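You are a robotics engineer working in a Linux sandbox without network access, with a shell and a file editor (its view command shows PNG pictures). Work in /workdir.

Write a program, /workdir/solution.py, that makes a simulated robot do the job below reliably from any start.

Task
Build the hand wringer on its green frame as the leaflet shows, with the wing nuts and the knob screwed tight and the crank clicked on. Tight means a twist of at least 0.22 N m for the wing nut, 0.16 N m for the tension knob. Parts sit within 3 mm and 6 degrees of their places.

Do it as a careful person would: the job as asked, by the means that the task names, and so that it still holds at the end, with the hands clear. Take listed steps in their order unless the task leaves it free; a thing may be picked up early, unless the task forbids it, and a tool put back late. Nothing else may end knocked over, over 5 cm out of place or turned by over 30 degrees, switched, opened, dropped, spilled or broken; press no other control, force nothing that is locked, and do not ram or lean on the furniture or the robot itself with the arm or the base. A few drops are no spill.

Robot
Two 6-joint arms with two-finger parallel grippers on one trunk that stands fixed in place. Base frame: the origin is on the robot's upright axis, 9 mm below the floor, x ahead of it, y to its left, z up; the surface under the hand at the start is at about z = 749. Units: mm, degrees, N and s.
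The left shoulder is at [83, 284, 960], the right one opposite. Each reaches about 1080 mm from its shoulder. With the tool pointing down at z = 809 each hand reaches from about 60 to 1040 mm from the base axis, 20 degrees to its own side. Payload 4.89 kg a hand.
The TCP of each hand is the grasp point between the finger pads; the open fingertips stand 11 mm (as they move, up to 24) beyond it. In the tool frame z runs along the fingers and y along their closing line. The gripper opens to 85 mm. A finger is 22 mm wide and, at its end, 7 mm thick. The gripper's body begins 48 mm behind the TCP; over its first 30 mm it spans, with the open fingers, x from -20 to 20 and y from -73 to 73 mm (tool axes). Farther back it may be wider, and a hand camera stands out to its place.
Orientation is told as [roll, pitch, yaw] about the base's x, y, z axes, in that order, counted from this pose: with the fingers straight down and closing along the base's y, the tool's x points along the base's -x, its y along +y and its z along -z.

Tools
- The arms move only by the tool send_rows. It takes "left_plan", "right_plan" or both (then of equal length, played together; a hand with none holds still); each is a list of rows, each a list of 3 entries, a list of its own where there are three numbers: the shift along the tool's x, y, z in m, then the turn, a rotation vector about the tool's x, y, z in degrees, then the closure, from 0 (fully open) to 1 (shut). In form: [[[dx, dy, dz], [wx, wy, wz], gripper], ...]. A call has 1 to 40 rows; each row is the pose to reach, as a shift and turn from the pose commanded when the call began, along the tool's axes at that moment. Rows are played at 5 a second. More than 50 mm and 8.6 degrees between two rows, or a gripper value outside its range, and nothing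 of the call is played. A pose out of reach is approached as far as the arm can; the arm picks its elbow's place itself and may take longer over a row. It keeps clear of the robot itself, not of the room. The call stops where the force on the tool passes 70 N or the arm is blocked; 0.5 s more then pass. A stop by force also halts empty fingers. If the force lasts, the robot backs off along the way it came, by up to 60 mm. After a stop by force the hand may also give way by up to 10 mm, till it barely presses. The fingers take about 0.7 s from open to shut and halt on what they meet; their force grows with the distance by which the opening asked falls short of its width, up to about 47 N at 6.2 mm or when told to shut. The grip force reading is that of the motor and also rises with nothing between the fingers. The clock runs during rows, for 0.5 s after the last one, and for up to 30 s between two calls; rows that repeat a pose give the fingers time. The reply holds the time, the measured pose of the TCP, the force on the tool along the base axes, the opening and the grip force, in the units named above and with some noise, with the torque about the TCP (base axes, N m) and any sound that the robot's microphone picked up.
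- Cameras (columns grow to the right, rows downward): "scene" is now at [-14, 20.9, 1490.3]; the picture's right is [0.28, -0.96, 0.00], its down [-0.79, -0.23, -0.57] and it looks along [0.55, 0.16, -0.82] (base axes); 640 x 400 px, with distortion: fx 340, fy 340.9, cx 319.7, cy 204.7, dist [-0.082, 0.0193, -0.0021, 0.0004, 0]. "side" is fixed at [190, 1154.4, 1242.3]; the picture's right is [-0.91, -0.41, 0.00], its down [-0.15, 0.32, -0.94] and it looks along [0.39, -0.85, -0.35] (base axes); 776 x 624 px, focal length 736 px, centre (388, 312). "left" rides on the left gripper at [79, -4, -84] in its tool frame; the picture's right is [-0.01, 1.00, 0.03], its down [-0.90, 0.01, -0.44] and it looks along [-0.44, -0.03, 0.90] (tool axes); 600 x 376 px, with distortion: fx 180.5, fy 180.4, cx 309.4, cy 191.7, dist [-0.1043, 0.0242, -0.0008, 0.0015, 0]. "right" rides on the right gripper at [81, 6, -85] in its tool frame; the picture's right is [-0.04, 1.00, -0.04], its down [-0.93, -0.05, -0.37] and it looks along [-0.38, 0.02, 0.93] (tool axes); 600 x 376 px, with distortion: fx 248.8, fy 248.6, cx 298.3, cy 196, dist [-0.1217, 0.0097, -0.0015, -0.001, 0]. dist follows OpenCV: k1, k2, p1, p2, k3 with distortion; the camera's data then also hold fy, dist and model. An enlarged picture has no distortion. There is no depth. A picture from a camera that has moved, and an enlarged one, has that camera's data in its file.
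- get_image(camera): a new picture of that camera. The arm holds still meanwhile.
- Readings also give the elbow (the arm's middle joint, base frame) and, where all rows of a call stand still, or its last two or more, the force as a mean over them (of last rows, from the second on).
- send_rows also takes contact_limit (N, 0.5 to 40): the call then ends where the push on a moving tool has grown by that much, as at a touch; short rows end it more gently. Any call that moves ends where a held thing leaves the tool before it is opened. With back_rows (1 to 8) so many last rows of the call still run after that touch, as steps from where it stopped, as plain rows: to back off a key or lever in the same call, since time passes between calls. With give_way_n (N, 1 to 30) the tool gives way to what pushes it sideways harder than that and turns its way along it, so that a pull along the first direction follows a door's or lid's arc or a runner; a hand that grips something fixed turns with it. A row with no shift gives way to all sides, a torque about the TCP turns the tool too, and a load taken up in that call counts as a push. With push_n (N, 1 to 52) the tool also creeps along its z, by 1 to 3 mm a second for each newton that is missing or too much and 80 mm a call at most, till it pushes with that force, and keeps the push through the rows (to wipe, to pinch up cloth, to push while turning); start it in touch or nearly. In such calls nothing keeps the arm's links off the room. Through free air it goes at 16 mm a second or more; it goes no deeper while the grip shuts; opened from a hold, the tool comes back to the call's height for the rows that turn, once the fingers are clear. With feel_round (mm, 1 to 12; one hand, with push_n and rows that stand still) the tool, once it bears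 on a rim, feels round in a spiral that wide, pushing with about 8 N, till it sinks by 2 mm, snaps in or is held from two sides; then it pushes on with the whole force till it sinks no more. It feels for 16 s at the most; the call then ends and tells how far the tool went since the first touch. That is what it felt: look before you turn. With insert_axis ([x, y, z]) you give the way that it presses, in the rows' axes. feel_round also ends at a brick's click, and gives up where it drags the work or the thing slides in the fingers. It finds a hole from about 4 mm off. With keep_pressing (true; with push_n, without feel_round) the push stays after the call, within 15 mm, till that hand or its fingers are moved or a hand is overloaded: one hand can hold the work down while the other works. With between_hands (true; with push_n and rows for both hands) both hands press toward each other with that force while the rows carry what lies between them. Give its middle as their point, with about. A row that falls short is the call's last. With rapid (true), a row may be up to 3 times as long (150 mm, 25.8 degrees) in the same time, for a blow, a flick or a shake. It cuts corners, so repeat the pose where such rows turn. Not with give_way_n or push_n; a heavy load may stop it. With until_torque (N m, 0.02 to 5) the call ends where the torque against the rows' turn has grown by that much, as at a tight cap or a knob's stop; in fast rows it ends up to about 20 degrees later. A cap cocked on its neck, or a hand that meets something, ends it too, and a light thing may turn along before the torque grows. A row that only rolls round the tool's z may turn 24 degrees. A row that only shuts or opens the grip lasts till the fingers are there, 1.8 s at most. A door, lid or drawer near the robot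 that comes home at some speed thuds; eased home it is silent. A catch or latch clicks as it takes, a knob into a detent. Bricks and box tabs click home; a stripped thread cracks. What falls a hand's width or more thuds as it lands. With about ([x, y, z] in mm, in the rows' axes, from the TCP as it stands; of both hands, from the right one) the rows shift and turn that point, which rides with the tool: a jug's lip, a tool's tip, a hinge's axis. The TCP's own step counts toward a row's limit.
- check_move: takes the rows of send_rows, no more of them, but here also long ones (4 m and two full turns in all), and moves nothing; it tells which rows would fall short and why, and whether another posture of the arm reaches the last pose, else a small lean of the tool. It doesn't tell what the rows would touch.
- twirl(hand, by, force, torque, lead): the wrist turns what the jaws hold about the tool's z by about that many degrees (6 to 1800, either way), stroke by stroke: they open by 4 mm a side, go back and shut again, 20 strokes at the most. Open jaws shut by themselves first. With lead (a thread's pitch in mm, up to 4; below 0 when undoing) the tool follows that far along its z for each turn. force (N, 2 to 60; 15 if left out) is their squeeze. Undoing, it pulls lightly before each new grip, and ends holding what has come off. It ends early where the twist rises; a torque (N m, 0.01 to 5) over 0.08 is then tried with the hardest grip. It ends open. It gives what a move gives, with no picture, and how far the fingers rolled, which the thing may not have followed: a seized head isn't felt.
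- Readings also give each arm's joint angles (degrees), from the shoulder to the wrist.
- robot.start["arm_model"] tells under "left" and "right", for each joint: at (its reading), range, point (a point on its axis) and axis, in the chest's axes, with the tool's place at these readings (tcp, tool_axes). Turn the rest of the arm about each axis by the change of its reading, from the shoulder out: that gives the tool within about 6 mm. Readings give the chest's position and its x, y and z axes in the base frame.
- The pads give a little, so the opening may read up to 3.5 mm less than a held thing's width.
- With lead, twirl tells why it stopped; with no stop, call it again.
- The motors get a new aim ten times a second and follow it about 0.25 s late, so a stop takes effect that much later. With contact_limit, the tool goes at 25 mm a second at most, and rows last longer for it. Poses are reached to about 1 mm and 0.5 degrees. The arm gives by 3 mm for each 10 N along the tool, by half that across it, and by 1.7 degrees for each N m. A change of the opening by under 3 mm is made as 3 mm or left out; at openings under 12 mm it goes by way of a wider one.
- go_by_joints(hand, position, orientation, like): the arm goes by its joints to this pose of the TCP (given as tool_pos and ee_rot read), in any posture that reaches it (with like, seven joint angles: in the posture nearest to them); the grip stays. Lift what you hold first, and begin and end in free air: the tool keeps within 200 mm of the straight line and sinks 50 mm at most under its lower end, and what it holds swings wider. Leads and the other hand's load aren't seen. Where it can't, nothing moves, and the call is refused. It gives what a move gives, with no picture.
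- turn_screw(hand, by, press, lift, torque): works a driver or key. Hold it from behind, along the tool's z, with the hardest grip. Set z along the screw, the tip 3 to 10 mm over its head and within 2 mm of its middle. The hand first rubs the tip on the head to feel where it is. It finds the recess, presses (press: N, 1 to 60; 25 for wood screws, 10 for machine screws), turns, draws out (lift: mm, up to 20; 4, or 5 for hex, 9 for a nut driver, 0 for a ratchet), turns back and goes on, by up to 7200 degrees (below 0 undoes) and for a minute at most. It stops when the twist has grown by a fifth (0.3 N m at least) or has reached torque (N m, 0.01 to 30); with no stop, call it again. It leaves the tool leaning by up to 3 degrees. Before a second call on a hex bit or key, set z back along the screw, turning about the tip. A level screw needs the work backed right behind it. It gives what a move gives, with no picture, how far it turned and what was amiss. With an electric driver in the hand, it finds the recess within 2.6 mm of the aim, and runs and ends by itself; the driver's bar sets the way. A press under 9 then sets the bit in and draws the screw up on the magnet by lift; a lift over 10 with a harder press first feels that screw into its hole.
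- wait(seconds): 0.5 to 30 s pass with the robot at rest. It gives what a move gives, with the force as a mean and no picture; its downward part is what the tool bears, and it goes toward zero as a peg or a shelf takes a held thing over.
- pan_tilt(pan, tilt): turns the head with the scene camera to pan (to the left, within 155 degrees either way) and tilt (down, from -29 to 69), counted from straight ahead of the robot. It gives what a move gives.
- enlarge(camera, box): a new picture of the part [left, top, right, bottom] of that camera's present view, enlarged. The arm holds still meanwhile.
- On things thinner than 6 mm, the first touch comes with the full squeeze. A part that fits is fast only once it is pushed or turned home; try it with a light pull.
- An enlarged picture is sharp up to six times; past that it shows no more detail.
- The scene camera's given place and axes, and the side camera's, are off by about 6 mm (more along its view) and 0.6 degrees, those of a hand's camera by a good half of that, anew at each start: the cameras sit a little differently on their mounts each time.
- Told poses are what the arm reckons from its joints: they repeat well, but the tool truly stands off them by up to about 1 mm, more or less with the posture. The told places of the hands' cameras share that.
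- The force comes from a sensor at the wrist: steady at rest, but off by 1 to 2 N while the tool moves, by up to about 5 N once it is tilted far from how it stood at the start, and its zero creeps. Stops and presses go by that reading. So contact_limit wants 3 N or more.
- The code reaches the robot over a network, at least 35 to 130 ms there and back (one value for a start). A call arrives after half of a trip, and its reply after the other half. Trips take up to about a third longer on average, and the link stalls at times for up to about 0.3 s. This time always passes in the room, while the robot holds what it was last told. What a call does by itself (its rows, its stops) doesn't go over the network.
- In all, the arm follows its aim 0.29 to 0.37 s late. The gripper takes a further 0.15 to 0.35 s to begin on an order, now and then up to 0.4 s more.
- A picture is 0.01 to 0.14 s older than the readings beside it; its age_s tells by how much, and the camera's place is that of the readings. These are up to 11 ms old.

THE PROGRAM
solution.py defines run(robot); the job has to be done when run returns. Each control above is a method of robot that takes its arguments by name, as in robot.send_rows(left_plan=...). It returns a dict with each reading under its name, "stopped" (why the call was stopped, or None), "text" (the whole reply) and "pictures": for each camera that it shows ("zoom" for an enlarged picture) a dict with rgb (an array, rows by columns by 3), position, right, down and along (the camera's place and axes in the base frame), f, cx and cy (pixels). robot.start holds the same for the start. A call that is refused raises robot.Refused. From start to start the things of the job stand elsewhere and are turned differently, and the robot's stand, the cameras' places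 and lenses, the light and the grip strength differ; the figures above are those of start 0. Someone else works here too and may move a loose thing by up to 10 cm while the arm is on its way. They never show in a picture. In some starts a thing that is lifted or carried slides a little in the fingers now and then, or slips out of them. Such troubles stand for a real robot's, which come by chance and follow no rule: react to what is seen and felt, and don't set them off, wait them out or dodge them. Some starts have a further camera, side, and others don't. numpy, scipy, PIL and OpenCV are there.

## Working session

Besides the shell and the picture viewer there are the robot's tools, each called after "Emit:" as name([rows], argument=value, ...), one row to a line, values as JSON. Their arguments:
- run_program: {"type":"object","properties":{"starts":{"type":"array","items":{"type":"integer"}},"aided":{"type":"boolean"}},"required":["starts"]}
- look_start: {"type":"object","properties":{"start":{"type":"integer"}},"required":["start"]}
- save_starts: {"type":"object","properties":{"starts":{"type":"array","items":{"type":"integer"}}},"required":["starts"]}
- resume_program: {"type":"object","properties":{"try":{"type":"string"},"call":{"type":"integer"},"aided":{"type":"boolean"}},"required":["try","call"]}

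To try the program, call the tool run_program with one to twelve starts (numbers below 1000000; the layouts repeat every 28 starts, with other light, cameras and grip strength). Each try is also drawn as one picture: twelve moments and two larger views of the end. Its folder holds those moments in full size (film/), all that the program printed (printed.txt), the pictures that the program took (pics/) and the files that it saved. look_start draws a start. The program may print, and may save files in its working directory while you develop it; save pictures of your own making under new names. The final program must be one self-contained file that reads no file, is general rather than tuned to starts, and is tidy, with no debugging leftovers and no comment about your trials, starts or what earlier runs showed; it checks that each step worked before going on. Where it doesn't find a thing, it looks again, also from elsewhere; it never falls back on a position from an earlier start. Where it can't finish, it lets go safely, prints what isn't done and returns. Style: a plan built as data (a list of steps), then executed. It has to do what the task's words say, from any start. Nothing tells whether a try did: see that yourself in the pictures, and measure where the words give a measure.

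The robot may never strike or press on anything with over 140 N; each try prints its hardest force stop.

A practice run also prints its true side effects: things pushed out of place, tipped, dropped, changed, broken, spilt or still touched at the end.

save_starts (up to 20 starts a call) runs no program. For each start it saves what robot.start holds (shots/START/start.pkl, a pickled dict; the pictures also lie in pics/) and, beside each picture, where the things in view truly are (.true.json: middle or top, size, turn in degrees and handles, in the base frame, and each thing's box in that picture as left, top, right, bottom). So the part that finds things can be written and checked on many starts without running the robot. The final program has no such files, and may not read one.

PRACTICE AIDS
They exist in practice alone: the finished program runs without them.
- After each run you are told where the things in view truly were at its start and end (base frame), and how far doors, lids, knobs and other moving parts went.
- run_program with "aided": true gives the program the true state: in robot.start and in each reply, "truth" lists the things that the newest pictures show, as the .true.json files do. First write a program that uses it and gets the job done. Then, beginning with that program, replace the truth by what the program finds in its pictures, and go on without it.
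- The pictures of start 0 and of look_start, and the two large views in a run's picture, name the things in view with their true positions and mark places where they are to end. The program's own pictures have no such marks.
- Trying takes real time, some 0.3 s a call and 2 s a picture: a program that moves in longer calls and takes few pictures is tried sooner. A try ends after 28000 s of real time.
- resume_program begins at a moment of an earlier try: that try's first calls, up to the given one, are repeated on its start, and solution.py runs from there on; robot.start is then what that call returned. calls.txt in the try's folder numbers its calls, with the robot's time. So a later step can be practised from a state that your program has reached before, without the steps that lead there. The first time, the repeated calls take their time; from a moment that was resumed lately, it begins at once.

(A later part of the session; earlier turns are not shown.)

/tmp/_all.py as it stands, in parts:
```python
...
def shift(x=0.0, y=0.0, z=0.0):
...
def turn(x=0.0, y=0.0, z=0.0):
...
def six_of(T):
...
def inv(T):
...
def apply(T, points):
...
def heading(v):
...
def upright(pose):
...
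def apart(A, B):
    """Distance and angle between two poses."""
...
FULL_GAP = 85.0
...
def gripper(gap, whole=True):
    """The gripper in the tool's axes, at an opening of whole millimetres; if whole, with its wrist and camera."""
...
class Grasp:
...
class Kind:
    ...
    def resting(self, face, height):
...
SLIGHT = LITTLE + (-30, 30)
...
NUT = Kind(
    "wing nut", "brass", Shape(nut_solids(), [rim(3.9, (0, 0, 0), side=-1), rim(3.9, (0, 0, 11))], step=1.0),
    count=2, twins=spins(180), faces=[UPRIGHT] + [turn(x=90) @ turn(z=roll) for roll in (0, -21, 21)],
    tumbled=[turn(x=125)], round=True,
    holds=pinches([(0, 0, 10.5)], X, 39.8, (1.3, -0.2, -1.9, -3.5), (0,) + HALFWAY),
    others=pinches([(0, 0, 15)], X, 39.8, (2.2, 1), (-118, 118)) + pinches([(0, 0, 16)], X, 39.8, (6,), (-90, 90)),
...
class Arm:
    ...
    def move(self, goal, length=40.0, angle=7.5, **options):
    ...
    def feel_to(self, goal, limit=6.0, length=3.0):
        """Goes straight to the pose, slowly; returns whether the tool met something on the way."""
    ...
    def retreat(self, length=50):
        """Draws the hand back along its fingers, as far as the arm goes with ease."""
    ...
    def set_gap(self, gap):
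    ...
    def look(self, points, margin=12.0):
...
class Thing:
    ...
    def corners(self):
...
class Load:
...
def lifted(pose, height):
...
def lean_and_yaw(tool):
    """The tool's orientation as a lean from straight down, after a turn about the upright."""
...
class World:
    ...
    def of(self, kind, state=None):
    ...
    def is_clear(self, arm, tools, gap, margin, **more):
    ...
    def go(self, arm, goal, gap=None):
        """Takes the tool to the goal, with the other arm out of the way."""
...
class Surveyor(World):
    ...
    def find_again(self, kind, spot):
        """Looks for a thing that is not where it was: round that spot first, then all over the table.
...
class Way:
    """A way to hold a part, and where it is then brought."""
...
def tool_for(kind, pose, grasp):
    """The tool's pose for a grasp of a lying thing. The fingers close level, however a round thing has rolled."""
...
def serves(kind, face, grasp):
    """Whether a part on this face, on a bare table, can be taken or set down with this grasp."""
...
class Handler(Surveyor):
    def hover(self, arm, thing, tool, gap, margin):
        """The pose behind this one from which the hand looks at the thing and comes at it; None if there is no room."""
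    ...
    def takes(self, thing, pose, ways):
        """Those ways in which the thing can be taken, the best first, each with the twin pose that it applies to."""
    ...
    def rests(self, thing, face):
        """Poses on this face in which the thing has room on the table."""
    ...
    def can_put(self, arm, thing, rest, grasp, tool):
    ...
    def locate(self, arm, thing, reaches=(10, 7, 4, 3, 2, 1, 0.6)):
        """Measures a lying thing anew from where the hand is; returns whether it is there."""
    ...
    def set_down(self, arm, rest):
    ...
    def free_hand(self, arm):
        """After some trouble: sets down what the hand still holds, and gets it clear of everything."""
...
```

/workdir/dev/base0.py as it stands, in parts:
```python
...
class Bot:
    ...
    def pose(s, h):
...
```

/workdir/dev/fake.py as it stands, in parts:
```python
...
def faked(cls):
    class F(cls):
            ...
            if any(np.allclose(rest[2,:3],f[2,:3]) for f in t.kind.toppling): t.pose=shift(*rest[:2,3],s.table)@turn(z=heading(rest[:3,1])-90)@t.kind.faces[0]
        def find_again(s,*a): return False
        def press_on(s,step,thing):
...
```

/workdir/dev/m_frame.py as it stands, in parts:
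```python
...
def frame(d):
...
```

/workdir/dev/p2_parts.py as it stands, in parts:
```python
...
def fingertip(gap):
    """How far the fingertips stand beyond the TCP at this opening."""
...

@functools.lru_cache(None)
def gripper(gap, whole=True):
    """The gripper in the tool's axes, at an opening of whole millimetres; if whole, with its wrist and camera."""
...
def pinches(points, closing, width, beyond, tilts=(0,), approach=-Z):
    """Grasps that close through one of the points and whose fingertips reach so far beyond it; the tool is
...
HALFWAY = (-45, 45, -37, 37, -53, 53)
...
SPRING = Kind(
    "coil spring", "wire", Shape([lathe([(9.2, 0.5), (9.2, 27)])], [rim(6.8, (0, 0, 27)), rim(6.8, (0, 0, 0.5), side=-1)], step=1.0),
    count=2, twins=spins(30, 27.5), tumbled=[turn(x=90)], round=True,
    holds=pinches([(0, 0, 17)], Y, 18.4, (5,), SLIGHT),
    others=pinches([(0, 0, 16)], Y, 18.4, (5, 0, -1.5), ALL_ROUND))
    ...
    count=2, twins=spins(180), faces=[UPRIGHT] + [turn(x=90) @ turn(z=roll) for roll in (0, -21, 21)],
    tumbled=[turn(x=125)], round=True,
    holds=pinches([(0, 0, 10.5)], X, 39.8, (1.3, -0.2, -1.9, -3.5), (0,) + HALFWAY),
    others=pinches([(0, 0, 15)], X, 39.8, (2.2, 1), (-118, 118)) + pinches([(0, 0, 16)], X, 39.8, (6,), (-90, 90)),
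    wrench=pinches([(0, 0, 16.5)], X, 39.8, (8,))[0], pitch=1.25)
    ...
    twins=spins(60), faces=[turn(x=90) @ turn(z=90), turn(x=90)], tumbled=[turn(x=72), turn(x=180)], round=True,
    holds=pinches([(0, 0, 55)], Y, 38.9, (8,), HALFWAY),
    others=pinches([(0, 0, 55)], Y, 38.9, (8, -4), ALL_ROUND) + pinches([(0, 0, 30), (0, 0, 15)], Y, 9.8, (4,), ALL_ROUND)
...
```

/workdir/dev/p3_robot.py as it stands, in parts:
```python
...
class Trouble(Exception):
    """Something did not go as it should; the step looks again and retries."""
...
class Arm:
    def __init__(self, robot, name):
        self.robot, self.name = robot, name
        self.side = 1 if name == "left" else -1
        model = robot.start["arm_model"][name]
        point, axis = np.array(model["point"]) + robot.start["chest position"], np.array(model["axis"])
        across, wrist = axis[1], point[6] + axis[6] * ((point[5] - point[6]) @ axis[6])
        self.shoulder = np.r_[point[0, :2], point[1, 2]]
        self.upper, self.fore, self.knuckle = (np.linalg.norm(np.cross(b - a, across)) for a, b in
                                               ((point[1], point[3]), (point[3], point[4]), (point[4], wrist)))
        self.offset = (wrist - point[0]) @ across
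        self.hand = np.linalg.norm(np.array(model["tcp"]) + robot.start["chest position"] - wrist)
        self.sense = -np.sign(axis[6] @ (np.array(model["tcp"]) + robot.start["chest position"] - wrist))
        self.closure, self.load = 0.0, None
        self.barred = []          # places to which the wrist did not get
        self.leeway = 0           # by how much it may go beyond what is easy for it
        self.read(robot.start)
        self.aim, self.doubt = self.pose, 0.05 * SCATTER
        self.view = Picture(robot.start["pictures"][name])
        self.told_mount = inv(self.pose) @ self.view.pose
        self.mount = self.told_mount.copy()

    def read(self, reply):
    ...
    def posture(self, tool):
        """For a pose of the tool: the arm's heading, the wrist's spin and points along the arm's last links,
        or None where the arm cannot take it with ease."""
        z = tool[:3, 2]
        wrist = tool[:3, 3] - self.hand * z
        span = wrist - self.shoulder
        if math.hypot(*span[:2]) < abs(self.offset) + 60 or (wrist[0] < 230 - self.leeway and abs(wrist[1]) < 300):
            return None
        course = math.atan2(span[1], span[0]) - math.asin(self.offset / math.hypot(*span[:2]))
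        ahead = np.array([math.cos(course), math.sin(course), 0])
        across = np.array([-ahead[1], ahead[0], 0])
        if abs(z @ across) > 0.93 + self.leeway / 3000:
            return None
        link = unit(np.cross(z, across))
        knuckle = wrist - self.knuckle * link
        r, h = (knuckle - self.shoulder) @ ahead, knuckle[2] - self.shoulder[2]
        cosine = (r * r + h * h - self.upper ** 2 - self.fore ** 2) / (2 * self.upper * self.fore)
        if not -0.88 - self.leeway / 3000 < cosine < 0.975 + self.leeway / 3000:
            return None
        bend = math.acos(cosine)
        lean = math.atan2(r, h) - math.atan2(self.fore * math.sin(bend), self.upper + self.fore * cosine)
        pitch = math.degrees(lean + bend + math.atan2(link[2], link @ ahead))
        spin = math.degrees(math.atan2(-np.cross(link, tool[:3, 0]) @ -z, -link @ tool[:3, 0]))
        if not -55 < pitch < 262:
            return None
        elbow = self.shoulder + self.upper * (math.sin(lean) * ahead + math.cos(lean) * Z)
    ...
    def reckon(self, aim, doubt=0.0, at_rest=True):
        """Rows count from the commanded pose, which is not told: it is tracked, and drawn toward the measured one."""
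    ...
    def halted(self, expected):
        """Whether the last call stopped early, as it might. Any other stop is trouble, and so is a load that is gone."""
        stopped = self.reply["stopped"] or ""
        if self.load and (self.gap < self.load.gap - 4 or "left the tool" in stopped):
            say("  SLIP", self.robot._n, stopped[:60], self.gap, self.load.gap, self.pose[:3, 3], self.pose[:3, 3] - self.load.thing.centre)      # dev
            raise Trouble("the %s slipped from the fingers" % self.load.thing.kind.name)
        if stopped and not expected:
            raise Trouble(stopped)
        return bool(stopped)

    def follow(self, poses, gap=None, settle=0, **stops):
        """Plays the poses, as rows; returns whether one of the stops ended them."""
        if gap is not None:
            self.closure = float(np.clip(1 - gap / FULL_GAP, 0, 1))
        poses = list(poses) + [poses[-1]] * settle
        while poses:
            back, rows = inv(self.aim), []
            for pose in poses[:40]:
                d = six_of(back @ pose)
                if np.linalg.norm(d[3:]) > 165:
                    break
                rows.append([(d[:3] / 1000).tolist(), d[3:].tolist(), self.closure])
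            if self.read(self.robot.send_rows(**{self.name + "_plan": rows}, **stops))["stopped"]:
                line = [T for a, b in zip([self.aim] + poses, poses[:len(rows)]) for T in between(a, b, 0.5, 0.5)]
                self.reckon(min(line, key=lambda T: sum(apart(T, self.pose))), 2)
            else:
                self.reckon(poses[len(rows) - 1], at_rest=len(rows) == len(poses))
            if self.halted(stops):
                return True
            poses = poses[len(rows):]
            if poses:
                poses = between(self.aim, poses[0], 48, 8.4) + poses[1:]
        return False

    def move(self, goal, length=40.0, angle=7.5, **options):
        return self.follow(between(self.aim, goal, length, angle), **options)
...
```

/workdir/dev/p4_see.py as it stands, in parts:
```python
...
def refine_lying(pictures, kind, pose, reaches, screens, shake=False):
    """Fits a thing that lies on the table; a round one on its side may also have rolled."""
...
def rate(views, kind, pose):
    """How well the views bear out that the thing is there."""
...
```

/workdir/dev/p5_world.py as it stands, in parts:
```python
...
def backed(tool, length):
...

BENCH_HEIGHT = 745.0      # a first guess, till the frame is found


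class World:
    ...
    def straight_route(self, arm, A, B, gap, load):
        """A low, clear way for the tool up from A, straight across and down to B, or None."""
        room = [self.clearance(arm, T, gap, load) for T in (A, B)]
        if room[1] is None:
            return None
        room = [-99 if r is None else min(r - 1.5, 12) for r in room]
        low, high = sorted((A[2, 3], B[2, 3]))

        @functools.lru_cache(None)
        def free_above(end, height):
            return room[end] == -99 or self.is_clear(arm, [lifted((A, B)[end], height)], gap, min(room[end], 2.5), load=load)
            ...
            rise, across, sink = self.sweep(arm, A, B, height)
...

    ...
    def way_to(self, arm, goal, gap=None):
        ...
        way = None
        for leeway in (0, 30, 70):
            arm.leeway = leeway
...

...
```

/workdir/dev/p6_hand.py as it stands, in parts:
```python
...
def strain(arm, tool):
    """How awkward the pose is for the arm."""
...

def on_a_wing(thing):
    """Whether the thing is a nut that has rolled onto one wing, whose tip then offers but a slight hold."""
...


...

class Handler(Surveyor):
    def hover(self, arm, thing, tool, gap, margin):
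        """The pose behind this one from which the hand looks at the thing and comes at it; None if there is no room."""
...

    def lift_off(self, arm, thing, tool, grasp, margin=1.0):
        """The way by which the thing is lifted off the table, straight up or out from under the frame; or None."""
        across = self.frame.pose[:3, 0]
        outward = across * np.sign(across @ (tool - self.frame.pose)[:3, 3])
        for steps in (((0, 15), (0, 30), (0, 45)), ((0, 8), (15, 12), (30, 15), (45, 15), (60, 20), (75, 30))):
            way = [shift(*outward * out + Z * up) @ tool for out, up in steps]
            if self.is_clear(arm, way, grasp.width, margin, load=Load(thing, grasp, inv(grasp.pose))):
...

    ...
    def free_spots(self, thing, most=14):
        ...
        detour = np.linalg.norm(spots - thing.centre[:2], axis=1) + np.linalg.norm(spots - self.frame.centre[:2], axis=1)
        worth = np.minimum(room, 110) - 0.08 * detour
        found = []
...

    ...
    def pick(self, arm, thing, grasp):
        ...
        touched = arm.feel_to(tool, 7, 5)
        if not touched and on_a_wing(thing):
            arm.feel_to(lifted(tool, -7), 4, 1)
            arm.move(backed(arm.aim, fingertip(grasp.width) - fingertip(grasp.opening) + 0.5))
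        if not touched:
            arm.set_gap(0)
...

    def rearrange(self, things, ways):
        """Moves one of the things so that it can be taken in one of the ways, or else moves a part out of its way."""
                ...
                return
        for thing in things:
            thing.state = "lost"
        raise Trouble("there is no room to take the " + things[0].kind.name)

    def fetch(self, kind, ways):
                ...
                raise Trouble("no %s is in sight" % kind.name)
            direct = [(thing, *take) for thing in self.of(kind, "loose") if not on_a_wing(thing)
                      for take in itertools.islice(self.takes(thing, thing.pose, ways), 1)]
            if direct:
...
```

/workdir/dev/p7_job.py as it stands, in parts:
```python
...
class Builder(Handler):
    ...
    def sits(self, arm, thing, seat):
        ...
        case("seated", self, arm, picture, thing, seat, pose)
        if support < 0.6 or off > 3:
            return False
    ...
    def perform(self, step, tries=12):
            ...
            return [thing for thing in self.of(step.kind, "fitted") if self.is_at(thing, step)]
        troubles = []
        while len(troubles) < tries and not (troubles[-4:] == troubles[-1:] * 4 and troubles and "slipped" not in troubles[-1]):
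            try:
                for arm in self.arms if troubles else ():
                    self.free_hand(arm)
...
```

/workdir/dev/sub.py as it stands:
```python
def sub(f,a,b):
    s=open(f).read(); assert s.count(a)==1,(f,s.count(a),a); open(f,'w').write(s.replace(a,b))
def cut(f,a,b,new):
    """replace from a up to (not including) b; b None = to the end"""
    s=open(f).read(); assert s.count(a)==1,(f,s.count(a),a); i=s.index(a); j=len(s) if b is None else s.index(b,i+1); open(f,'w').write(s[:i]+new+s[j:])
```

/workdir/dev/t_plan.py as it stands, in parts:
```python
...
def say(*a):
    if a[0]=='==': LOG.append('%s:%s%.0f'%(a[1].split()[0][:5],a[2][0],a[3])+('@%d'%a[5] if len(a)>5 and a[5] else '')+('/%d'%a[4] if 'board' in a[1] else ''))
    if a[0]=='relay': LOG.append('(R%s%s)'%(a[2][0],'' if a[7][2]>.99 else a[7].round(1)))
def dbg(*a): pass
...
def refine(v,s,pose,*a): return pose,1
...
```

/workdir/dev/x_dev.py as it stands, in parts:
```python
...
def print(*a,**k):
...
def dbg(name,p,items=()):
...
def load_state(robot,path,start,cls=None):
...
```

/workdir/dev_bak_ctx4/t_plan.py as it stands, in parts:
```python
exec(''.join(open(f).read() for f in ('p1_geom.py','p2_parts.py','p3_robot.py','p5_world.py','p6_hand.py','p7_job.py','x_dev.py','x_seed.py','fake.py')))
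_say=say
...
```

View /tmp/a.jpg

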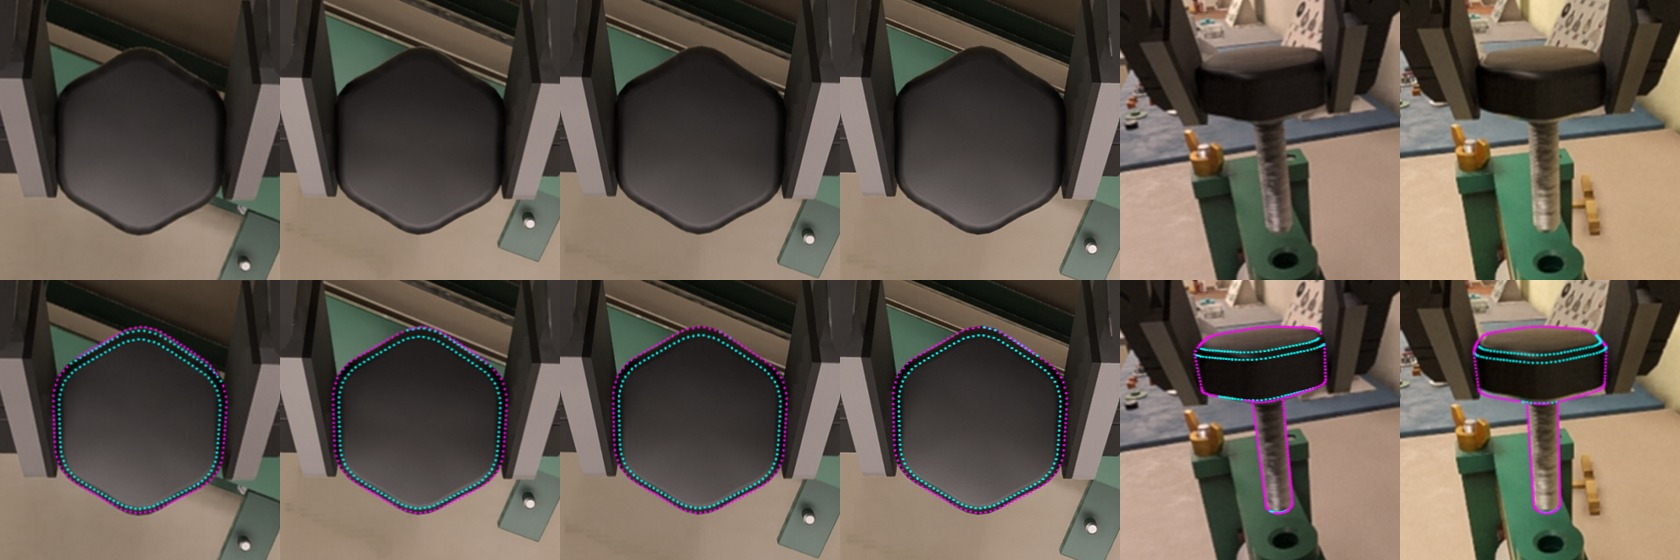

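```bash
cd /workdir/dev; cat > /tmp/e2.py <<'E'
from sub import *
# shortfalls
sub('p3_robot.py',"""        if math.hypot(*span[:2]) < abs(self.offset) + 60 or (wrist[0] < 230 - self.leeway and abs(wrist[1]) < 300):
            return None
""","""        if math.hypot(*span[:2]) < abs(self.offset) + 60 or (wrist[0] < 230 - self.leeway and abs(wrist[1]) < 300) \\
                or any(np.linalg.norm(wrist - point) < 45 - self.leeway for point in self.barred):
            return None
""")
sub('p3_robot.py',"self.barred = []          # places to which the wrist did not get","self.barred = []          # places beyond which the wrist did not get")
sub('p3_robot.py',"""            if self.halted(stops):
                return True
            poses = poses[len(rows):]
""","""            if self.halted(stops):
                return True
            if sum(apart(self.pose, poses[len(rows) - 1])) > 40:
                self.barred.append(self.pose[:3, 3] - self.hand * self.pose[:3, 2])
                self.reckon(self.pose, 2)
                raise Trouble("the %s arm fell short" % self.name)
            poses = poses[len(rows):]
""")
sub('p6_hand.py',"""    if not posture or abs(posture[1]) > 168 \\
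            or any(np.linalg.norm(backed(tool, arm.hand)[:2, 3] - point[:2]) < 50 for point in arm.barred):
""","""    if not posture or abs(posture[1]) > 168:
""")
sub('p5_world.py',"""        if room[1] is None:
            return None
""","""        if room[1] is None or (room[0] is None and arm.leeway < MOST_LEEWAY):
            return None
""")
sub('p5_world.py',"for leeway in (0, 30, 70):","for leeway in (0, 15, 35, MOST_LEEWAY):")
sub('p5_world.py',"BENCH_HEIGHT = 745.0      # a first guess, till the frame is found\n","BENCH_HEIGHT = 745.0      # a first guess, till the frame is found\nMOST_LEEWAY = 70\n")
sub('p3_robot.py',"cosine < 0.975 + self.leeway / 3000","cosine < 0.975 + min(self.leeway, 45) / 3000")
sub('p7_job.py',"""        troubles = []
        while""","""        troubles = []
        for arm in self.arms:
            arm.barred.clear()
        while""")
# knob: only the holds in which the camera sees the shaft
sub('p2_parts.py',"holds=pinches([(0, 0, 55)], Y, 38.9, (8,), HALFWAY),","holds=[grasp for grasp in pinches([(0, 0, 55)], Y, 38.9, (8,), HALFWAY) if grasp.pose[2, 0] < 0],      # its shaft in view")
E
PYTHONPATH=. python3 /tmp/e2.py; grep -n "def refine_lying" -A22 p4_see.py; ls ../runs/*/state_cal.pkl; python3 t_plan.py ../runs/03*/state_cal.pkl | sed 's/.*top:/top:/' | cut -c1-300
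```

```text
166:def refine_lying(pictures, kind, pose, reaches, screens, shake=False):
167-    """Fits a thing that lies on the table; a round one on its side may also have rolled."""
168-    if kind.round and abs(pose[2, 2]) < 0.5:
169-        return refine(pictures, kind.shape, pose, (5, 5, 0.6, 8, 0.05, 8), reaches, screens, turn(z=heading(pose[:3, 2])), shake)
170-    return refine(pictures, kind.shape, pose, LYING, reaches, screens, upright(pose), shake)
171-
172-
173-def rate(views, kind, pose):
174-    """How well the views bear out that the thing is there."""
175-    scores, shares = np.array([view.match(kind, [pose], 2.0)[0][::2] for view in views]).T
176-    weights = np.array([view.quality(apply(pose, kind.shape.centre)) for view in views]) * shares
177-    return min(1, shares.sum() / 0.8) * (scores @ weights) / (shares @ weights + 1e-6)
178-
179-
180-def overlap(shape, pose, other, other_pose):
181-    middle = apply(inv(other_pose) @ pose, [shape.solids[0].mean(0)])
182-    return other.depth(middle)[0] > -2 or distance(shape, pose, other, other_pose, 1) < -3
183-
184-
185-def sightings(views, kind, faces, screens, most):
186-    """Poses, with their scores, in which the views may show a thing of this kind."""
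187-    blots = [(strength * view.quality(spot) ** 0.5, spot, view) for view in views for strength, spot in view.blots(kind, most)]
188-    shape, found, tried = kind.shape, [], []
../runs/009_start0/state_cal.pkl
../runs/010_start0/state_cal.pkl
../runs/013_start0/state_cal.pkl
../runs/029_start0/state_cal.pkl
../runs/029_start29/state_cal.pkl
../runs/029_start30/state_cal.pkl
../runs/030_start31/state_cal.pkl
../runs/030_start32/state_cal.pkl
../runs/030_start33/state_cal.pkl
../runs/030_start37/state_cal.pkl
../runs/031_start200/state_cal.pkl
../runs/031_start201/state_cal.pkl
../runs/031_start203/state_cal.pkl
../runs/031_start204/state_cal.pkl
../runs/031_start206/state_cal.pkl
../runs/031_start207/state_cal.pkl
../runs/031_start208/state_cal.pkl
top:l0 (Rl) wing:l0 (Rr[0. 1. 0.]) wing:l4 tensi:r2 feed:r0/22 feed:l0/22 crank:r0 | 36 2224
top:l0 wing:l5 (Rl[0. 1. 0.]) wing:l4 (Rr[1. 0. 0.]) tensi:r2 feed:r0/22 feed:l0/22 crank:r0 | 32 2137
top:l0 wing:l5 (Rl) wing:l0 (Rr[1. 0. 0.]) tensi:r2 feed:l0/22 feed:r1/22 crank:r0 | 41 2292
top:l0 wing:l4 (Rr) wing:r2 tensi:r3 feed:l0/22 FAIL[feed board: no hand gets to the place of the feed board] (Rr) crank:r0 cpu8 | 31 2126
top:l0 wing:l5 (Rl[0. 1. 0.]) wing:l4 (Rr[1. 0. 0.]) tensi:r2 feed:r0/22 feed:l0/22 crank:r0 | 31 2118
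top:l0 wing:l4 (Rr[0. 1. 0.]) wing:r4 (Rr[1. 0. 0.]) tensi:r2 feed:l0/22 feed:r0/22 crank:r0 | 37 2174
top:r2 wing:l5 FAIL[wing nut: there is no room to take the wing nut] tensi:r2 feed:l0/22 (Rl) feed:l1/22 crank:r0 | 37 2090
top:l0 wing:l3 wing:l4 (Rr[1. 0. 0.]) tensi:r2 feed:l0/22 feed:r1/22 crank:r0 | 37 2253
top:l0 wing:l5 (Rr[0. 1. 0.]) wing:l4 tensi:l4 feed:r0/22 feed:l0/22 crank:r0 | 25 2025
top:l0 (Rl[0. 1. 0.]) wing:l4 FAIL[wing nut: there is no room to take the wing nut] tensi:r2 feed:r0/22 feed:l0/22 crank:r0 | 33 1982
top:l0 wing:l4 (Rr[0. 1. 0.]) wing:l4 tensi:l2 feed:r0/22 feed:l0/22 crank:r0 | 29 2072
```

```bash
cd /workdir/dev; grep SURVEY ../runs/031_start204/log.txt; cat build.sh; cat > x_exp.py <<'E'

def run(robot):
    w=load_state(robot,'/workdir/runs/031_start204/state_cal.pkl',8)
    nut=max(w.of(NUT),key=lambda t:np.linalg.norm(t.centre-w.frame.centre))
    vert=pinches([(0,0,19)],X,39.8,(7.6,),(-90,90))
    def roll_of(): return round(math.degrees(math.asin(nut.pose[2,0])),1)
    def take(grasps,tag,press=0):
        way,nut.pose,_=next(w.takes(nut,nut.pose,[Way(g.cost,a,g) for a in w.arms for g in grasps]))
        arm,grasp=way.arm,way.grasp
        w.go(arm,w.hover(arm,nut,tool_for(NUT,nut.pose,grasp),grasp.opening,2.5),grasp.opening)
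        if not w.locate(arm,nut): raise Trouble('lost')
        tool=tool_for(NUT,nut.pose,grasp); before=nut.pose
        arm.move(backed(tool,42)); arm.feel_to(tool,7,5)
        if abs(nut.pose[2,2])<.5: arm.feel_to(lifted(tool,-7),4,1)
        if press: arm.move(lifted(arm.aim,-press))
        low=apply(arm.pose,gripper(round(arm.gap)).corners)[:,2].min()-w.table; f0=arm.force
        arm.set_gap(0)
        dbg('shut',arm.look(nut.corners,15))
        ok=abs(arm.gap-39.8)<4 and w.locate(arm,nut,(3,2,1,0.6))
        print(tag,arm.name,'roll',round(math.degrees(math.asin(before[2,0])),1),'->',roll_of(),'lean',round(np.linalg.norm(lean_and_yaw(tool)[0])),'low',round(low,1),f0,'gap',arm.gap,arm.force,ok)
        if not ok:
            arm.set_gap(55); arm.retreat(70); raise Trouble('miss')
        arm.load,nut.state=Load(nut,grasp,inv(arm.pose)@nut.pose,arm.gap),'held'
        arm.move(lifted(arm.aim,45),15)
        return arm,grasp
    def put(arm,grasp,face,then):
        for tw in NUT.twins:
            for rest in w.rests(nut,face@tw) if serves(NUT,face@tw,grasp) else ():
                if all(next(w.takes(nut,rest,[Way(0,a,g) for a in w.arms for g in gs]),None) for gs in then) and w.can_put(arm,nut,rest,grasp,arm.aim):
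                    w.set_down(arm,rest); return rest
        raise Trouble('no rest')
    def refind():
        nonlocal nut
        w.things.remove(nut); w.find_again(NUT,nut.centre); nut=w.things[-1]; print('refound',nut.pose[2,:3])
    half=[g for g in NUT.holds if 40<np.linalg.norm(lean_and_yaw(g.pose)[0])<50]
    steep=[g for g in NUT.holds if 50<np.linalg.norm(lean_and_yaw(g.pose)[0])]
    side=NUT.faces[1]; top=NUT.resting(turn(x=36),0)
    for k,(gs,tag,face) in enumerate([(vert,'vert',side),(half,'half',side),(half,'half',side),(vert,'vert',top),(half,'half',side),(steep,'steep',side),(half,'half',side),(vert,'vert',top),(half,'half',side),(half,'half',side),(steep,'steep',side),(vert,'vert',top)]):
        try:
            arm,g=take(gs if nut.pose[2,2]<.5 else half,tag)
            if face is top and g.cost>=vert[0].cost:
                rest=put(arm,g,top,[])
                nut.pose=shift(*rest[:2,3],w.table)@turn(z=heading(rest[:3,0]))
                ok=w.locate(arm,nut); print(' toppled',ok,six_of(inv(rest)@nut.pose))
            else:
                rest=put(arm,g,side,[half,vert,steep]); ok=w.locate(arm,nut); print(' laid',ok,roll_of())
            if not ok: refind()
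        except (Trouble,StopIteration) as e:
            print('trouble',repr(e))
            for a in w.arms: w.free_hand(a)
            refind()
E
./build.sh $(cat PARTS) x_dev.py x_exp.py
```

```text
SURVEY 36 85.5 145 33
#!/bin/bash
cd /workdir/dev
cat "$@" > ../solution.py
python3 -c "import ast;ast.parse(open('/workdir/solution.py').read())"
```

Emit:
resume_program(try="031_start204", call=36, aided=true)

```text
start 204: the program crashed; ended at 580 s after 233 calls; force stops 0; side effects: none; picture: runs/032_start204/film.png
truly, at the start (base frame, mm): drip pan middle [543.0, 204.0, 759.0], turned -88.0 degrees; pale bearing block middle [422.0, -402.0, 760.0], turned -94.0 degrees; dark bearing block middle [460.0, -355.0, 765.0], turned 37.0 degrees; coil spring middle [509.0, 7.0, 762.0], turned -98.0 degrees; feed board middle [578.0, -276.0, 754.0], turned 20.0 degrees; pale bearing block middle [428.0, 392.0, 760.0], turned 79.0 degrees; dark bearing block middle [473.0, -4.0, 765.0], turned -165.0 degrees; coil spring middle [735.0, 11.0, 762.0], turned -13.0 degrees; feed board middle [633.0, 333.0, 754.0], turned 167.0 degrees; grey roller middle [636.0, 424.0, 779.0], turned 83.0 degrees; white roller middle [637.0, 505.0, 779.0], turned 83.0 degrees; pressure bar middle [647.0, -384.0, 754.0], turned 21.0 degrees; top bridge middle [433.0, 146.0, 758.0], turned -91.0 degrees; gear guard middle [739.0, 588.0, 802.0], turned 24.0 degrees; wing nut middle [413.0, -126.0, 757.0], turned -133.0 degrees; wing nut middle [447.0, 346.0, 757.0], turned 19.0 degrees
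truly, at the end (base frame, mm): drip pan middle [543.0, 204.0, 759.0], turned -88.0 degrees; pale bearing block middle [422.0, -402.0, 760.0], turned -94.0 degrees; dark bearing block middle [460.0, -355.0, 765.0], turned 37.0 degrees; coil spring middle [509.0, 7.0, 762.0], turned -98.0 degrees; feed board middle [578.0, -276.0, 754.0], turned 20.0 degrees; pale bearing block middle [428.0, 392.0, 760.0], turned 79.0 degrees; dark bearing block middle [473.0, -4.0, 765.0], turned -165.0 degrees; coil spring middle [735.0, 11.0, 762.0], turned -13.0 degrees; feed board middle [633.0, 333.0, 754.0], turned 167.0 degrees; grey roller middle [636.0, 424.0, 779.0], turned 83.0 degrees; white roller middle [637.0, 505.0, 779.0], turned 83.0 degrees; pressure bar middle [647.0, -384.0, 754.0], turned 21.0 degrees; top bridge middle [433.0, 146.0, 758.0], turned -91.0 degrees; gear guard middle [739.0, 588.0, 802.0], turned 24.0 degrees; wing nut middle [428.0, -96.0, 757.0], turned -11.0 degrees; wing nut middle [447.0, 346.0, 757.0], turned 19.0 degrees
22]
half right roll 0.0 -> 0.0 lean 45 low 4.2 [ 0.7  2.  -0.6] gap 40.0 [ 0.8  1.8 -0.7] True
trouble Trouble('no rest')
refound [-0. -0.  1.]
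steep right roll 0.0 -> 0.0 lean 45 low 3.9 [-0.2 -0.9  0.4] gap 40.0 [ 0.1 -0.7  0.6] True
trouble Trouble('no rest')
refound [0. 0. 1.]
half right roll 0.0 -> 0.0 lean 45 low 4.5 [ 0.4 -0.9  0.9] gap 40.0 [ 0.2 -0.6  0.2] True
trouble Trouble('the wing nut slipped from the fingers')
refound [-0. -0.  1.]
vert right roll 0.0 -> 0.0 lean 45 low 3.7 [ 0.2 -0.6 -0.3] gap 40.0 [ 0.4 -0.6  0.2] True
trouble Trouble('no rest')
refound [-0. -0.  1.]
half right roll 0.0 -> 0.0 lean 45 low 4.3 [ 0.7 -0.4 -0.2] gap 40.0 [ 0.6 -0.2 -0.2] True
trouble Trouble('no rest')
refound [ 0. -0.  1.]
half right roll 0.0 -> 0.0 lean 45 low 4.0 [ 0.7 -0.6 -0.1] gap 40.0 [ 1.  -0.4  0.2] True
trouble Trouble('no rest')
Traceback (most recent call last):
  File "solution.py", line 2284, in run
    rest=put(arm,g,side,[half,vert,steep]); ok=w.locate(arm,nut); print(' laid',ok,roll_of())
  File "solution.py", line 2269, in put
    raise Trouble('no rest')
<run_path>.Trouble: no rest

During handling of the above exception, another exception occurred:

Traceback (most recent call last):
  File "solution.py", line 2288, in run
    for a in w.arms: w.free_hand(a)
                     ~~~~~~~~~~~^^^
  File "solution.py", line 1775, in free_hand
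    self.set_down(arm, next((rest for rest in rests if self.can_put(arm, thing, rest, load.grasp, arm.aim)), thing.pose))
    ~~~~~~~~~~~~~^^^^^^^^^^^^^^^^^^^^^^^^^^^^^^^^^^^^^^^^^^^^^^^^^^^^^^^^^^^^^^^^^^^^^^^^^^^^^^^^^^^^^^^^^^^^^^^^^^^^^^^^
  File "solution.py", line 1721, in set_down
    self.bring(arm, lifted(rest, 25))
    ~~~~~~~~~~^^^^^^^^^^^^^^^^^^^^^^^
  File "solution.py", line 1710, in bring
    self.go(arm, load.tool_at(pose))
    ~~~~~~~^^^^^^^^^^^^^^^^^^^^^^^^^
  File "solution.py", line 1239, in go
    arm.follow(way, gap if roomy else None, settle=2)
    ~~~~~~~~~~^^^^^^^^^^^^^^^^^^^^^^^^^^^^^^^^^^^^^^^
  File "solution.py", line 769, in follow
    if self.halted(stops):
       ~~~~~~~~~~~^^^^^^^
  File "solution.py", line 747, in halted
    raise Trouble("the %s slipped from the fingers" % self.load.thing.kind.name)
<run_path>.Trouble: the wing nut slipped from the fingers
```

```bash
cd /workdir/runs/032_start204; head -24 printed.txt | cut -c1-200; grep "SLIP\|HEARD" log.txt | cut -c1-200
```

```text
vert left roll 2.5 -> -0.6 lean 0 low 1.0 [-0.4  0.3  1.1] gap 40.0 [-1.3  1.4  4.6] True
 laid True -21.1
half right roll -19.6 -> -16.7 lean 45 low 0.2 [ 0.6 -0.4  0.1] gap 39.2 [-0.3 -0.2  7.2] True
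 laid True -19.9
half right roll -20.0 -> -20.4 lean 45 low 0.3 [ 1.1 -0.8  0.5] gap 39.2 [-0.6 -0.1  6.5] True
 laid True -20.1
vert right roll -20.4 -> -20.7 lean 0 low -0.2 [0.1 0.3 0.4] gap 38.9 [-0.1  0.2  3.5] True
 toppled True [ -0.38   1.    -6.59 -35.74  -5.29 -16.22]
half right roll 0.0 -> 0.0 lean 45 low 4.2 [ 0.7  2.  -0.6] gap 40.0 [ 0.8  1.8 -0.7] True
trouble Trouble('no rest')
refound [-0. -0.  1.]
steep right roll 0.0 -> 0.0 lean 45 low 3.9 [-0.2 -0.9  0.4] gap 40.0 [ 0.1 -0.7  0.6] True
trouble Trouble('no rest')
refound [0. 0. 1.]
half right roll 0.0 -> 0.0 lean 45 low 4.5 [ 0.4 -0.9  0.9] gap 40.0 [ 0.2 -0.6  0.2] True
trouble Trouble('the wing nut slipped from the fingers')
refound [-0. -0.  1.]
vert right roll 0.0 -> 0.0 lean 45 low 3.7 [ 0.2 -0.6 -0.3] gap 40.0 [ 0.4 -0.6  0.2] True
trouble Trouble('no rest')
refound [-0. -0.  1.]
half right roll 0.0 -> 0.0 lean 45 low 4.3 [ 0.7 -0.4 -0.2] gap 40.0 [ 0.6 -0.2 -0.2] True
trouble Trouble('no rest')
refound [ 0. -0.  1.]
half right roll 0.0 -> 0.0 lean 45 low 4.0 [ 0.7 -0.6 -0.1] gap 40.0 [ 1.  -0.4  0.2] True
  SLIP 177 stopped in row 4 (right hand): the held thing left the tool; 0.0 40.0 [ 390.4 -130.   818.9] [  0.44 -15.66  59.06]
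  SLIP 269 stopped in row 4 (right hand): the held thing left the tool; 0.0 40.0 [390.3 -99.  819.3] [ 0.44 15.33 59.73]
```

```bash
cd /workdir/dev; grep -n "LYING\|on_a_wing" p*.py | cut -c1-170; cat > /tmp/e3.py <<'E'
from sub import *
cut('p6_hand.py','def on_a_wing','@functools.lru_cache(None)\ndef fits_round','')
sub('p6_hand.py',"""        if not touched and on_a_wing(thing):
            arm.feel_to(lifted(tool, -7), 4, 1)
            arm.move(backed(arm.aim, fingertip(grasp.width) - fingertip(grasp.opening) + 0.5))
""","""        if not touched and thing.kind is NUT and abs(thing.pose[2, 2]) < 0.3:      # a wing's tip may lie on the table
            arm.feel_to(lifted(tool, -7), 4, 1)
""")
sub('p6_hand.py',"""for thing in self.of(kind, "loose") if not on_a_wing(thing)
                      for take in""","""for thing in self.of(kind, "loose") for take in""")
sub('p2_parts.py',"""    tumbled=[turn(x=125)], round=True,""","""    tumbled=[turn(x=125)], toppling=[turn(x=36)], round=True,""")
sub('p2_parts.py',"""pinches([(0, 0, 16)], X, 39.8, (6,), (-90, 90))""","""pinches([(0, 0, 19)], X, 39.8, (7,), (-90, 90))""")
sub('p6_hand.py',"worth = np.minimum(room, 110) - 0.08 * detour","worth = np.minimum(room, 110) + 0.4 * np.minimum(inside, 130) - 0.08 * detour")
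sub('p7_job.py',"if support < 0.6 or off > 3:","if support < (0.45 if thing.kind is SPRING else 0.6) or off > 3:")
sub('p3_robot.py',"""        if stopped and not expected:
""","""        if stopped and not expected and "left the tool" not in stopped:
""")
E
PYTHONPATH=. python3 /tmp/e3.py; sed -n 150,244p p4_see.py
```

```text
p4_see.py:16:LYING = (5, 5, 0.3, 0.05, 0.05, 8)        # how far the pose of a thing on the table may be off
p4_see.py:170:    return refine(pictures, kind.shape, pose, LYING, reaches, screens, upright(pose), shake)
p6_hand.py:34:def on_a_wing(thing):
p6_hand.py:177:        if not touched and on_a_wing(thing):
p6_hand.py:279:            direct = [(thing, *take) for thing in self.of(kind, "loose") if not on_a_wing(thing)
            share = (windows["open"][v:v + size, u:u + size] * layers["open"]).sum()
            mm = step / self.scale(apply(pose, kind.shape.centre))
            found.append((score / 2, shift((u - slack) * mm, (slack - v) * mm) @ pose, share))
        return found


def lying(kind, faces, spot, level):
    """The poses, all round, in which a thing may lie at the spot."""
    poses = []
    for face in faces:
        alike = sum(abs((face @ twin @ inv(face))[2, 2] - 1) < 1e-6 for twin in kind.twins)
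        count = math.ceil(360 / alike / np.clip(400 / kind.shape.radius, 4, 15))
        poses += [shift(*spot, level) @ turn(z=k * 360 / alike / count) @ face for k in range(count)]
    return [pose for pose in poses if kind not in FACING or abs(heading(pose[:3, 0])) < 35]


def refine_lying(pictures, kind, pose, reaches, screens, shake=False):
    """Fits a thing that lies on the table; a round one on its side may also have rolled."""
    if kind.round and abs(pose[2, 2]) < 0.5:
        return refine(pictures, kind.shape, pose, (5, 5, 0.6, 8, 0.05, 8), reaches, screens, turn(z=heading(pose[:3, 2])), shake)
    return refine(pictures, kind.shape, pose, LYING, reaches, screens, upright(pose), shake)


def rate(views, kind, pose):
    """How well the views bear out that the thing is there."""
    scores, shares = np.array([view.match(kind, [pose], 2.0)[0][::2] for view in views]).T
    weights = np.array([view.quality(apply(pose, kind.shape.centre)) for view in views]) * shares
    return min(1, shares.sum() / 0.8) * (scores @ weights) / (shares @ weights + 1e-6)


def overlap(shape, pose, other, other_pose):
    middle = apply(inv(other_pose) @ pose, [shape.solids[0].mean(0)])
    return other.depth(middle)[0] > -2 or distance(shape, pose, other, other_pose, 1) < -3


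def sightings(views, kind, faces, screens, most):
    """Poses, with their scores, in which the views may show a thing of this kind."""
    blots = [(strength * view.quality(spot) ** 0.5, spot, view) for view in views for strength, spot in view.blots(kind, most)]
    shape, found, tried = kind.shape, [], []
    near = min(shape.radius, 60)
    for _, spot, view in sorted(blots, key=lambda blot: -blot[0]):
        if len(tried) >= 2 * most or sum(np.linalg.norm(spot - other) < near for other in tried) >= 2 \
                or any(score > 0.65 and shape.depth(apply(inv(pose), [spot]))[0] > -8 for score, pose in found):
            continue
        tried.append(spot)
        matches = sorted(view.match(kind, lying(kind, faces, spot[:2], view.level), 0.7 * shape.radius + 8), key=lambda m: -m[0])
        best, first, _ = matches[0]
        rivals = [pose for score, pose, _ in matches if score > max(best - 0.06, 0.3)
                  and all(apart(pose, first @ twin)[1] > 50 for twin in kind.twins)]
        middle = apply(first, shape.centre)
        showing = [v for v in views if v is not view and v.source.inside(v.source.project(middle), -near * v.source.scale(middle))[0]]
        showing = [view] + sorted(showing, key=lambda v: -v.quality(middle))[:4]
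        reach = 2 * max(view.grain, shape.radius / 45)
        for pose in [first] + rivals[:1]:
            pose, _ = refine_lying([v.source for v in showing], kind, pose, (reach + 2, reach, 2), screens)
            found.append((rate(showing, kind, pose), pose))
    return found


def search(views, wanted, known, leasts):
    """Looks for the wanted kinds (one entry a thing) among the known shapes; returns the kinds and poses found."""
    wanted, known, found = list(wanted), list(known), []
    for least in leasts:
        rated = [(*seen, kind) for kind in dict.fromkeys(wanted)
                 for seen in sightings(views, kind, kind.faces, known, wanted.count(kind) + 1 + (least < 0.5) + 3 * (kind is FRAME))]
        for score, pose, kind in sorted(rated, key=lambda r: -r[0]):
            if score > least - 0.06 * (kind in (GREY, WHITE)) and kind in wanted and not any(overlap(kind.shape, pose, *other) for other in known):
                wanted.remove(kind)
                known.append((kind.shape, pose))
                found.append((kind, pose, score))
                for view in views:
                    view.cover(kind.shape, pose)
    return found


def best_pose(views, kind, guess, screens):
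    """How the thing lies, on whichever face or propped up, by close views from several sides; and that fit's support."""
    shape, pictures = kind.shape, [view.source for view in views]
    middle = apply(guess, shape.centre)
    steepest = max(views, key=lambda view: view.quality(middle))
    starts = [guess]
    for face in kind.faces + kind.tumbled:
        matches = sorted(steepest.match(kind, lying(kind, [face], middle[:2], steepest.level), 25), key=lambda m: -m[0])
        for _ in range(2):
            starts += [pose for _, pose, _ in matches[:1]]
            matches = [m for m in matches if all(apart(m[1], starts[-1] @ twin)[1] > 50 for twin in kind.twins)]

    def worth(fit):
        return sum(evidence(picture, kind.hollow or shape, fit[0], screens) for picture in pictures)
    flat = sorted((refine_lying(pictures, kind, start, (5, 3, 2, 1, 0.6), screens) for start in starts), key=worth)
    ray = (steepest.pose[:3, 3] - middle) / (steepest.pose[2, 3] - middle[2])
    propped = max((refine(pictures, shape, shift(*ray * height) @ pose, (6, 6, 6, 12, 12, 12), (8, 5, 4, 3, 2, 1, 0.6), screens)
                   for pose, _ in flat[-4:] for height in (2, 10)), key=worth)
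    say("  best pose", [(round(worth(f)), round(f[1], 2), f[0][2, :3].round(1).tolist()) for f in flat[-4:] + [propped]])      # dev
    return propped if worth(propped) > worth(flat[-1]) + 0.25 * abs(worth(flat[-1])) else flat[-1]
```

```bash
cd /workdir/dev; cat > /tmp/e4.py <<'E'
from sub import *
sub('p3_robot.py',""" and "left the tool" not in stopped:""",":")
cut('p4_see.py','def refine_lying','def rate(','''def refine_lying(pictures, kind, pose, reaches, screens, shake=False):
    """Fits a thing that lies on the table; a round one on its side may also have rolled."""
    spin = 0.05 if kind is SPRING else 8
    if kind.round and abs(pose[2, 2]) < 0.7:
        return refine(pictures, kind.shape, pose, (5, 5, 0.6, spin, 0.05, 8), reaches, screens, turn(z=heading(pose[:3, 2])), shake)
    return refine(pictures, kind.shape, pose, (5, 5, 0.3, 0.05, 0.05, spin), reaches, screens, upright(pose), shake)


''')
s=open('p4_see.py').read().split('\n'); open('p4_see.py','w').write('\n'.join(l for l in s if not l.startswith('LYING')))
sub('p6_hand.py','''class Handler(Surveyor):
''','''def rough_grasps(thing):
    """Grasps that close on a thing any way round, just above where it lies."""
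    for yaw in range(0, 180, 15):
        closing = turn(z=yaw)[:3, 0]
        reach = (thing.corners - thing.centre) @ closing
        middle, width = thing.centre + closing * (reach.min() + reach.max()) / 2, np.ptp(reach)
        for grasp in pinches([middle], closing, width, (9,), SLIGHT + HALFWAY) if width < FULL_GAP - 10 else ():
            rise = thing.corners[:, 2].min() + 1 - apply(grasp.pose, gripper(round(width / 2)).corners)[:, 2].min()
            yield Grasp(inv(thing.pose) @ lifted(grasp.pose, rise), width, grasp.cost + width / 10, 9)


class Handler(Surveyor):
''')
sub('p6_hand.py','''    def rearrange(self''','''    def draw_out(self, thing):
        """Pinches a cramped thing any way round and draws it away from the frame; returns whether there was a way."""
        ways = [(grasp.cost + strain(arm, thing.pose @ grasp.pose), arm, grasp) for grasp in rough_grasps(thing) for arm in self.arms]
        for (cost, arm, grasp), veer in itertools.product(sorted(ways, key=lambda way: way[0]), (0, -25, 25, -50, 50, -80, 80)):
            tool, load = thing.pose @ grasp.pose, Load(thing, grasp, inv(grasp.pose))
            steps = [shift(*apply(turn(z=veer), self.outward(tool)) * length + 4 * Z) for length in range(0, 106, 15)]
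            hover = self.hover(arm, thing, tool, grasp.opening, 1.5) if cost < math.inf else None
            if hover is not None and self.is_clear(arm, [step @ tool for step in steps[1:]], grasp.opening, 1, load=load):
                say("draw out", thing.kind.name, arm.name, grasp.width, grasp.cost, veer)
                self.go(arm, hover, grasp.opening)
                if self.locate(arm, thing):
                    tool = shift(*(thing.pose @ grasp.pose - tool)[:2, 3]) @ tool
                    thing.state = "lost"
                    arm.move(backed(tool, 42))
                    arm.feel_to(tool, 6, 5)
                    arm.set_gap(0)
                    arm.follow([step @ arm.aim for step in steps], contact_limit=12)
                    thing.pose = arm.pose @ load.pose
                    arm.set_gap(grasp.opening)
                    arm.retreat(70)
                self.things.remove(thing)
                self.find_again(thing.kind, thing.centre)
                return True
        return False

    def rearrange(self''')
sub('p6_hand.py','''        across = self.frame.pose[:3, 0]
        outward = across * np.sign(across @ (tool - self.frame.pose)[:3, 3])
''','')
sub('p6_hand.py',"shift(*outward * out + Z * up)","shift(*self.outward(tool) * out + Z * up)")
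sub('p6_hand.py','''    def lift_off(self''','''    def outward(self, pose):
        """The direction that leads from this pose away from the frame's side."""
        across = self.frame.pose[:3, 0]
        return across * np.sign(across @ (pose - self.frame.pose)[:3, 3])

    def lift_off(self''')
sub('p6_hand.py','''        for thing in things:
            thing.state = "lost"
        raise Trouble("there is no room to take the " + things[0].kind.name)
''','''        if not any(self.draw_out(thing) for thing in things):
            for thing in things:
                thing.state = "lost"
            raise Trouble("there is no room to take the " + things[0].kind.name)
''')
sub('fake.py',"def find_again(s,*a): return False","""def draw_out(s,thing): s.drawn=thing; return super().draw_out(thing)
        def find_again(s,*a):
            t=getattr(s,'drawn',None); s.drawn=None
            if t and t not in s.things: t.state='loose'; t.pose=lifted(t.pose,-4); s.things.append(t); return True
            return False""")
sub('t_plan.py',"    if a[0]=='relay'","    if a[0]=='draw out': LOG.append('(DRAW%s%d,%.1f,%d)'%(a[2][0],a[3],a[4],a[5]))\n    if a[0]=='relay'")
E
PYTHONPATH=. python3 /tmp/e4.py; (python3 t_plan.py ../runs/030*/state_cal.pkl ../runs/029*/state_cal.pkl > /tmp/o1 &  python3 t_plan.py ../runs/031*/state_cal.pkl >/tmp/o2; wait); cat /tmp/o1 /tmp/o2 | sed 's/\[\] .*top:/top:/' | cut -c1-300
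```

```text
030_start31 top:l0 wing:l5 (Rr[0. 1. 0.]) wing:l4 tensi:r2 feed:r0/22 feed:l0/22 crank:r0 | 37 2195
030_start32 top:l0 wing:l5 (Rl[0.  0.6 0.8]) wing:l0 (Rr[1. 0. 0.]) tensi:l2 feed:r0/22 feed:l0/22 crank:r0 | 31 2205
030_start33 top:l0 wing:l5 wing:l6 (Rr[1. 0. 0.]) tensi:l2 feed:l0/22 feed:r0/22 crank:r0 | 37 2212
030_start37 top:l0 wing:r4 wing:l4 tensi:r3 feed:l0/22 FAIL[feed board: no hand gets to the place of the feed board] (Rr) crank:r0 | 25 2125
029_start0 top:l0 wing:r4 wing:r4 tensi:r2 feed:r0/22 feed:l0/22 crank:r0 | 29 2047
029_start29 top:l0 wing:r5 wing:r4 tensi:r2 feed:l0/22 (Rr) feed:l2/22 crank:r0 | 30 2189
029_start30 top:l0 wing:r4 wing:l5 tensi:l2 feed:r0/22 feed:r1/22 crank:r0 | 32 1868
031_start200 top:l0 wing:l5 (Rl[0.  0.6 0.8]) wing:l0 (Rr[1. 0. 0.]) tensi:l2 feed:r0/22 feed:l0/22 crank:r0 | 33 2187
031_start201 top:l0 wing:l4 (Rl[0.  0.6 0.8]) wing:l0 (Rr[1. 0. 0.]) tensi:l2 feed:l0/22 feed:r1/22 crank:r0 | 41 2194
031_start203 top:r2 wing:l5 (DRAWl36,4.6,-25) (Rr) (Rl[0.  0.6 0.8]) wing:l0 cpu15 tensi:r2 feed:l0/22 (Rr) feed:l2/22 crank:r0 | 49 2546
031_start204 top:l0 wing:l3 wing:l4 (Rr[1. 0. 0.]) tensi:r2 feed:l0/22 feed:r1/22 crank:r0 | 39 2255
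031_start206 top:l0 wing:l5 (Rr[0. 1. 0.]) wing:l4 tensi:l4 feed:r0/22 feed:l0/22 crank:r0 | 26 2055
031_start207 top:l0 (Rl[0. 1. 0.]) wing:l4 (DRAWl38,6.9,0) (Rl[0. 1. 0.]) wing:l4 cpu25 tensi:r2 feed:r0/22 feed:l0/22 crank:r0 | 62 2179
031_start208 top:l0 wing:l4 (Rl[0.  0.6 0.8]) wing:l0 tensi:l2 feed:r0/22 feed:l0/22 crank:r0 | 27 2052
```

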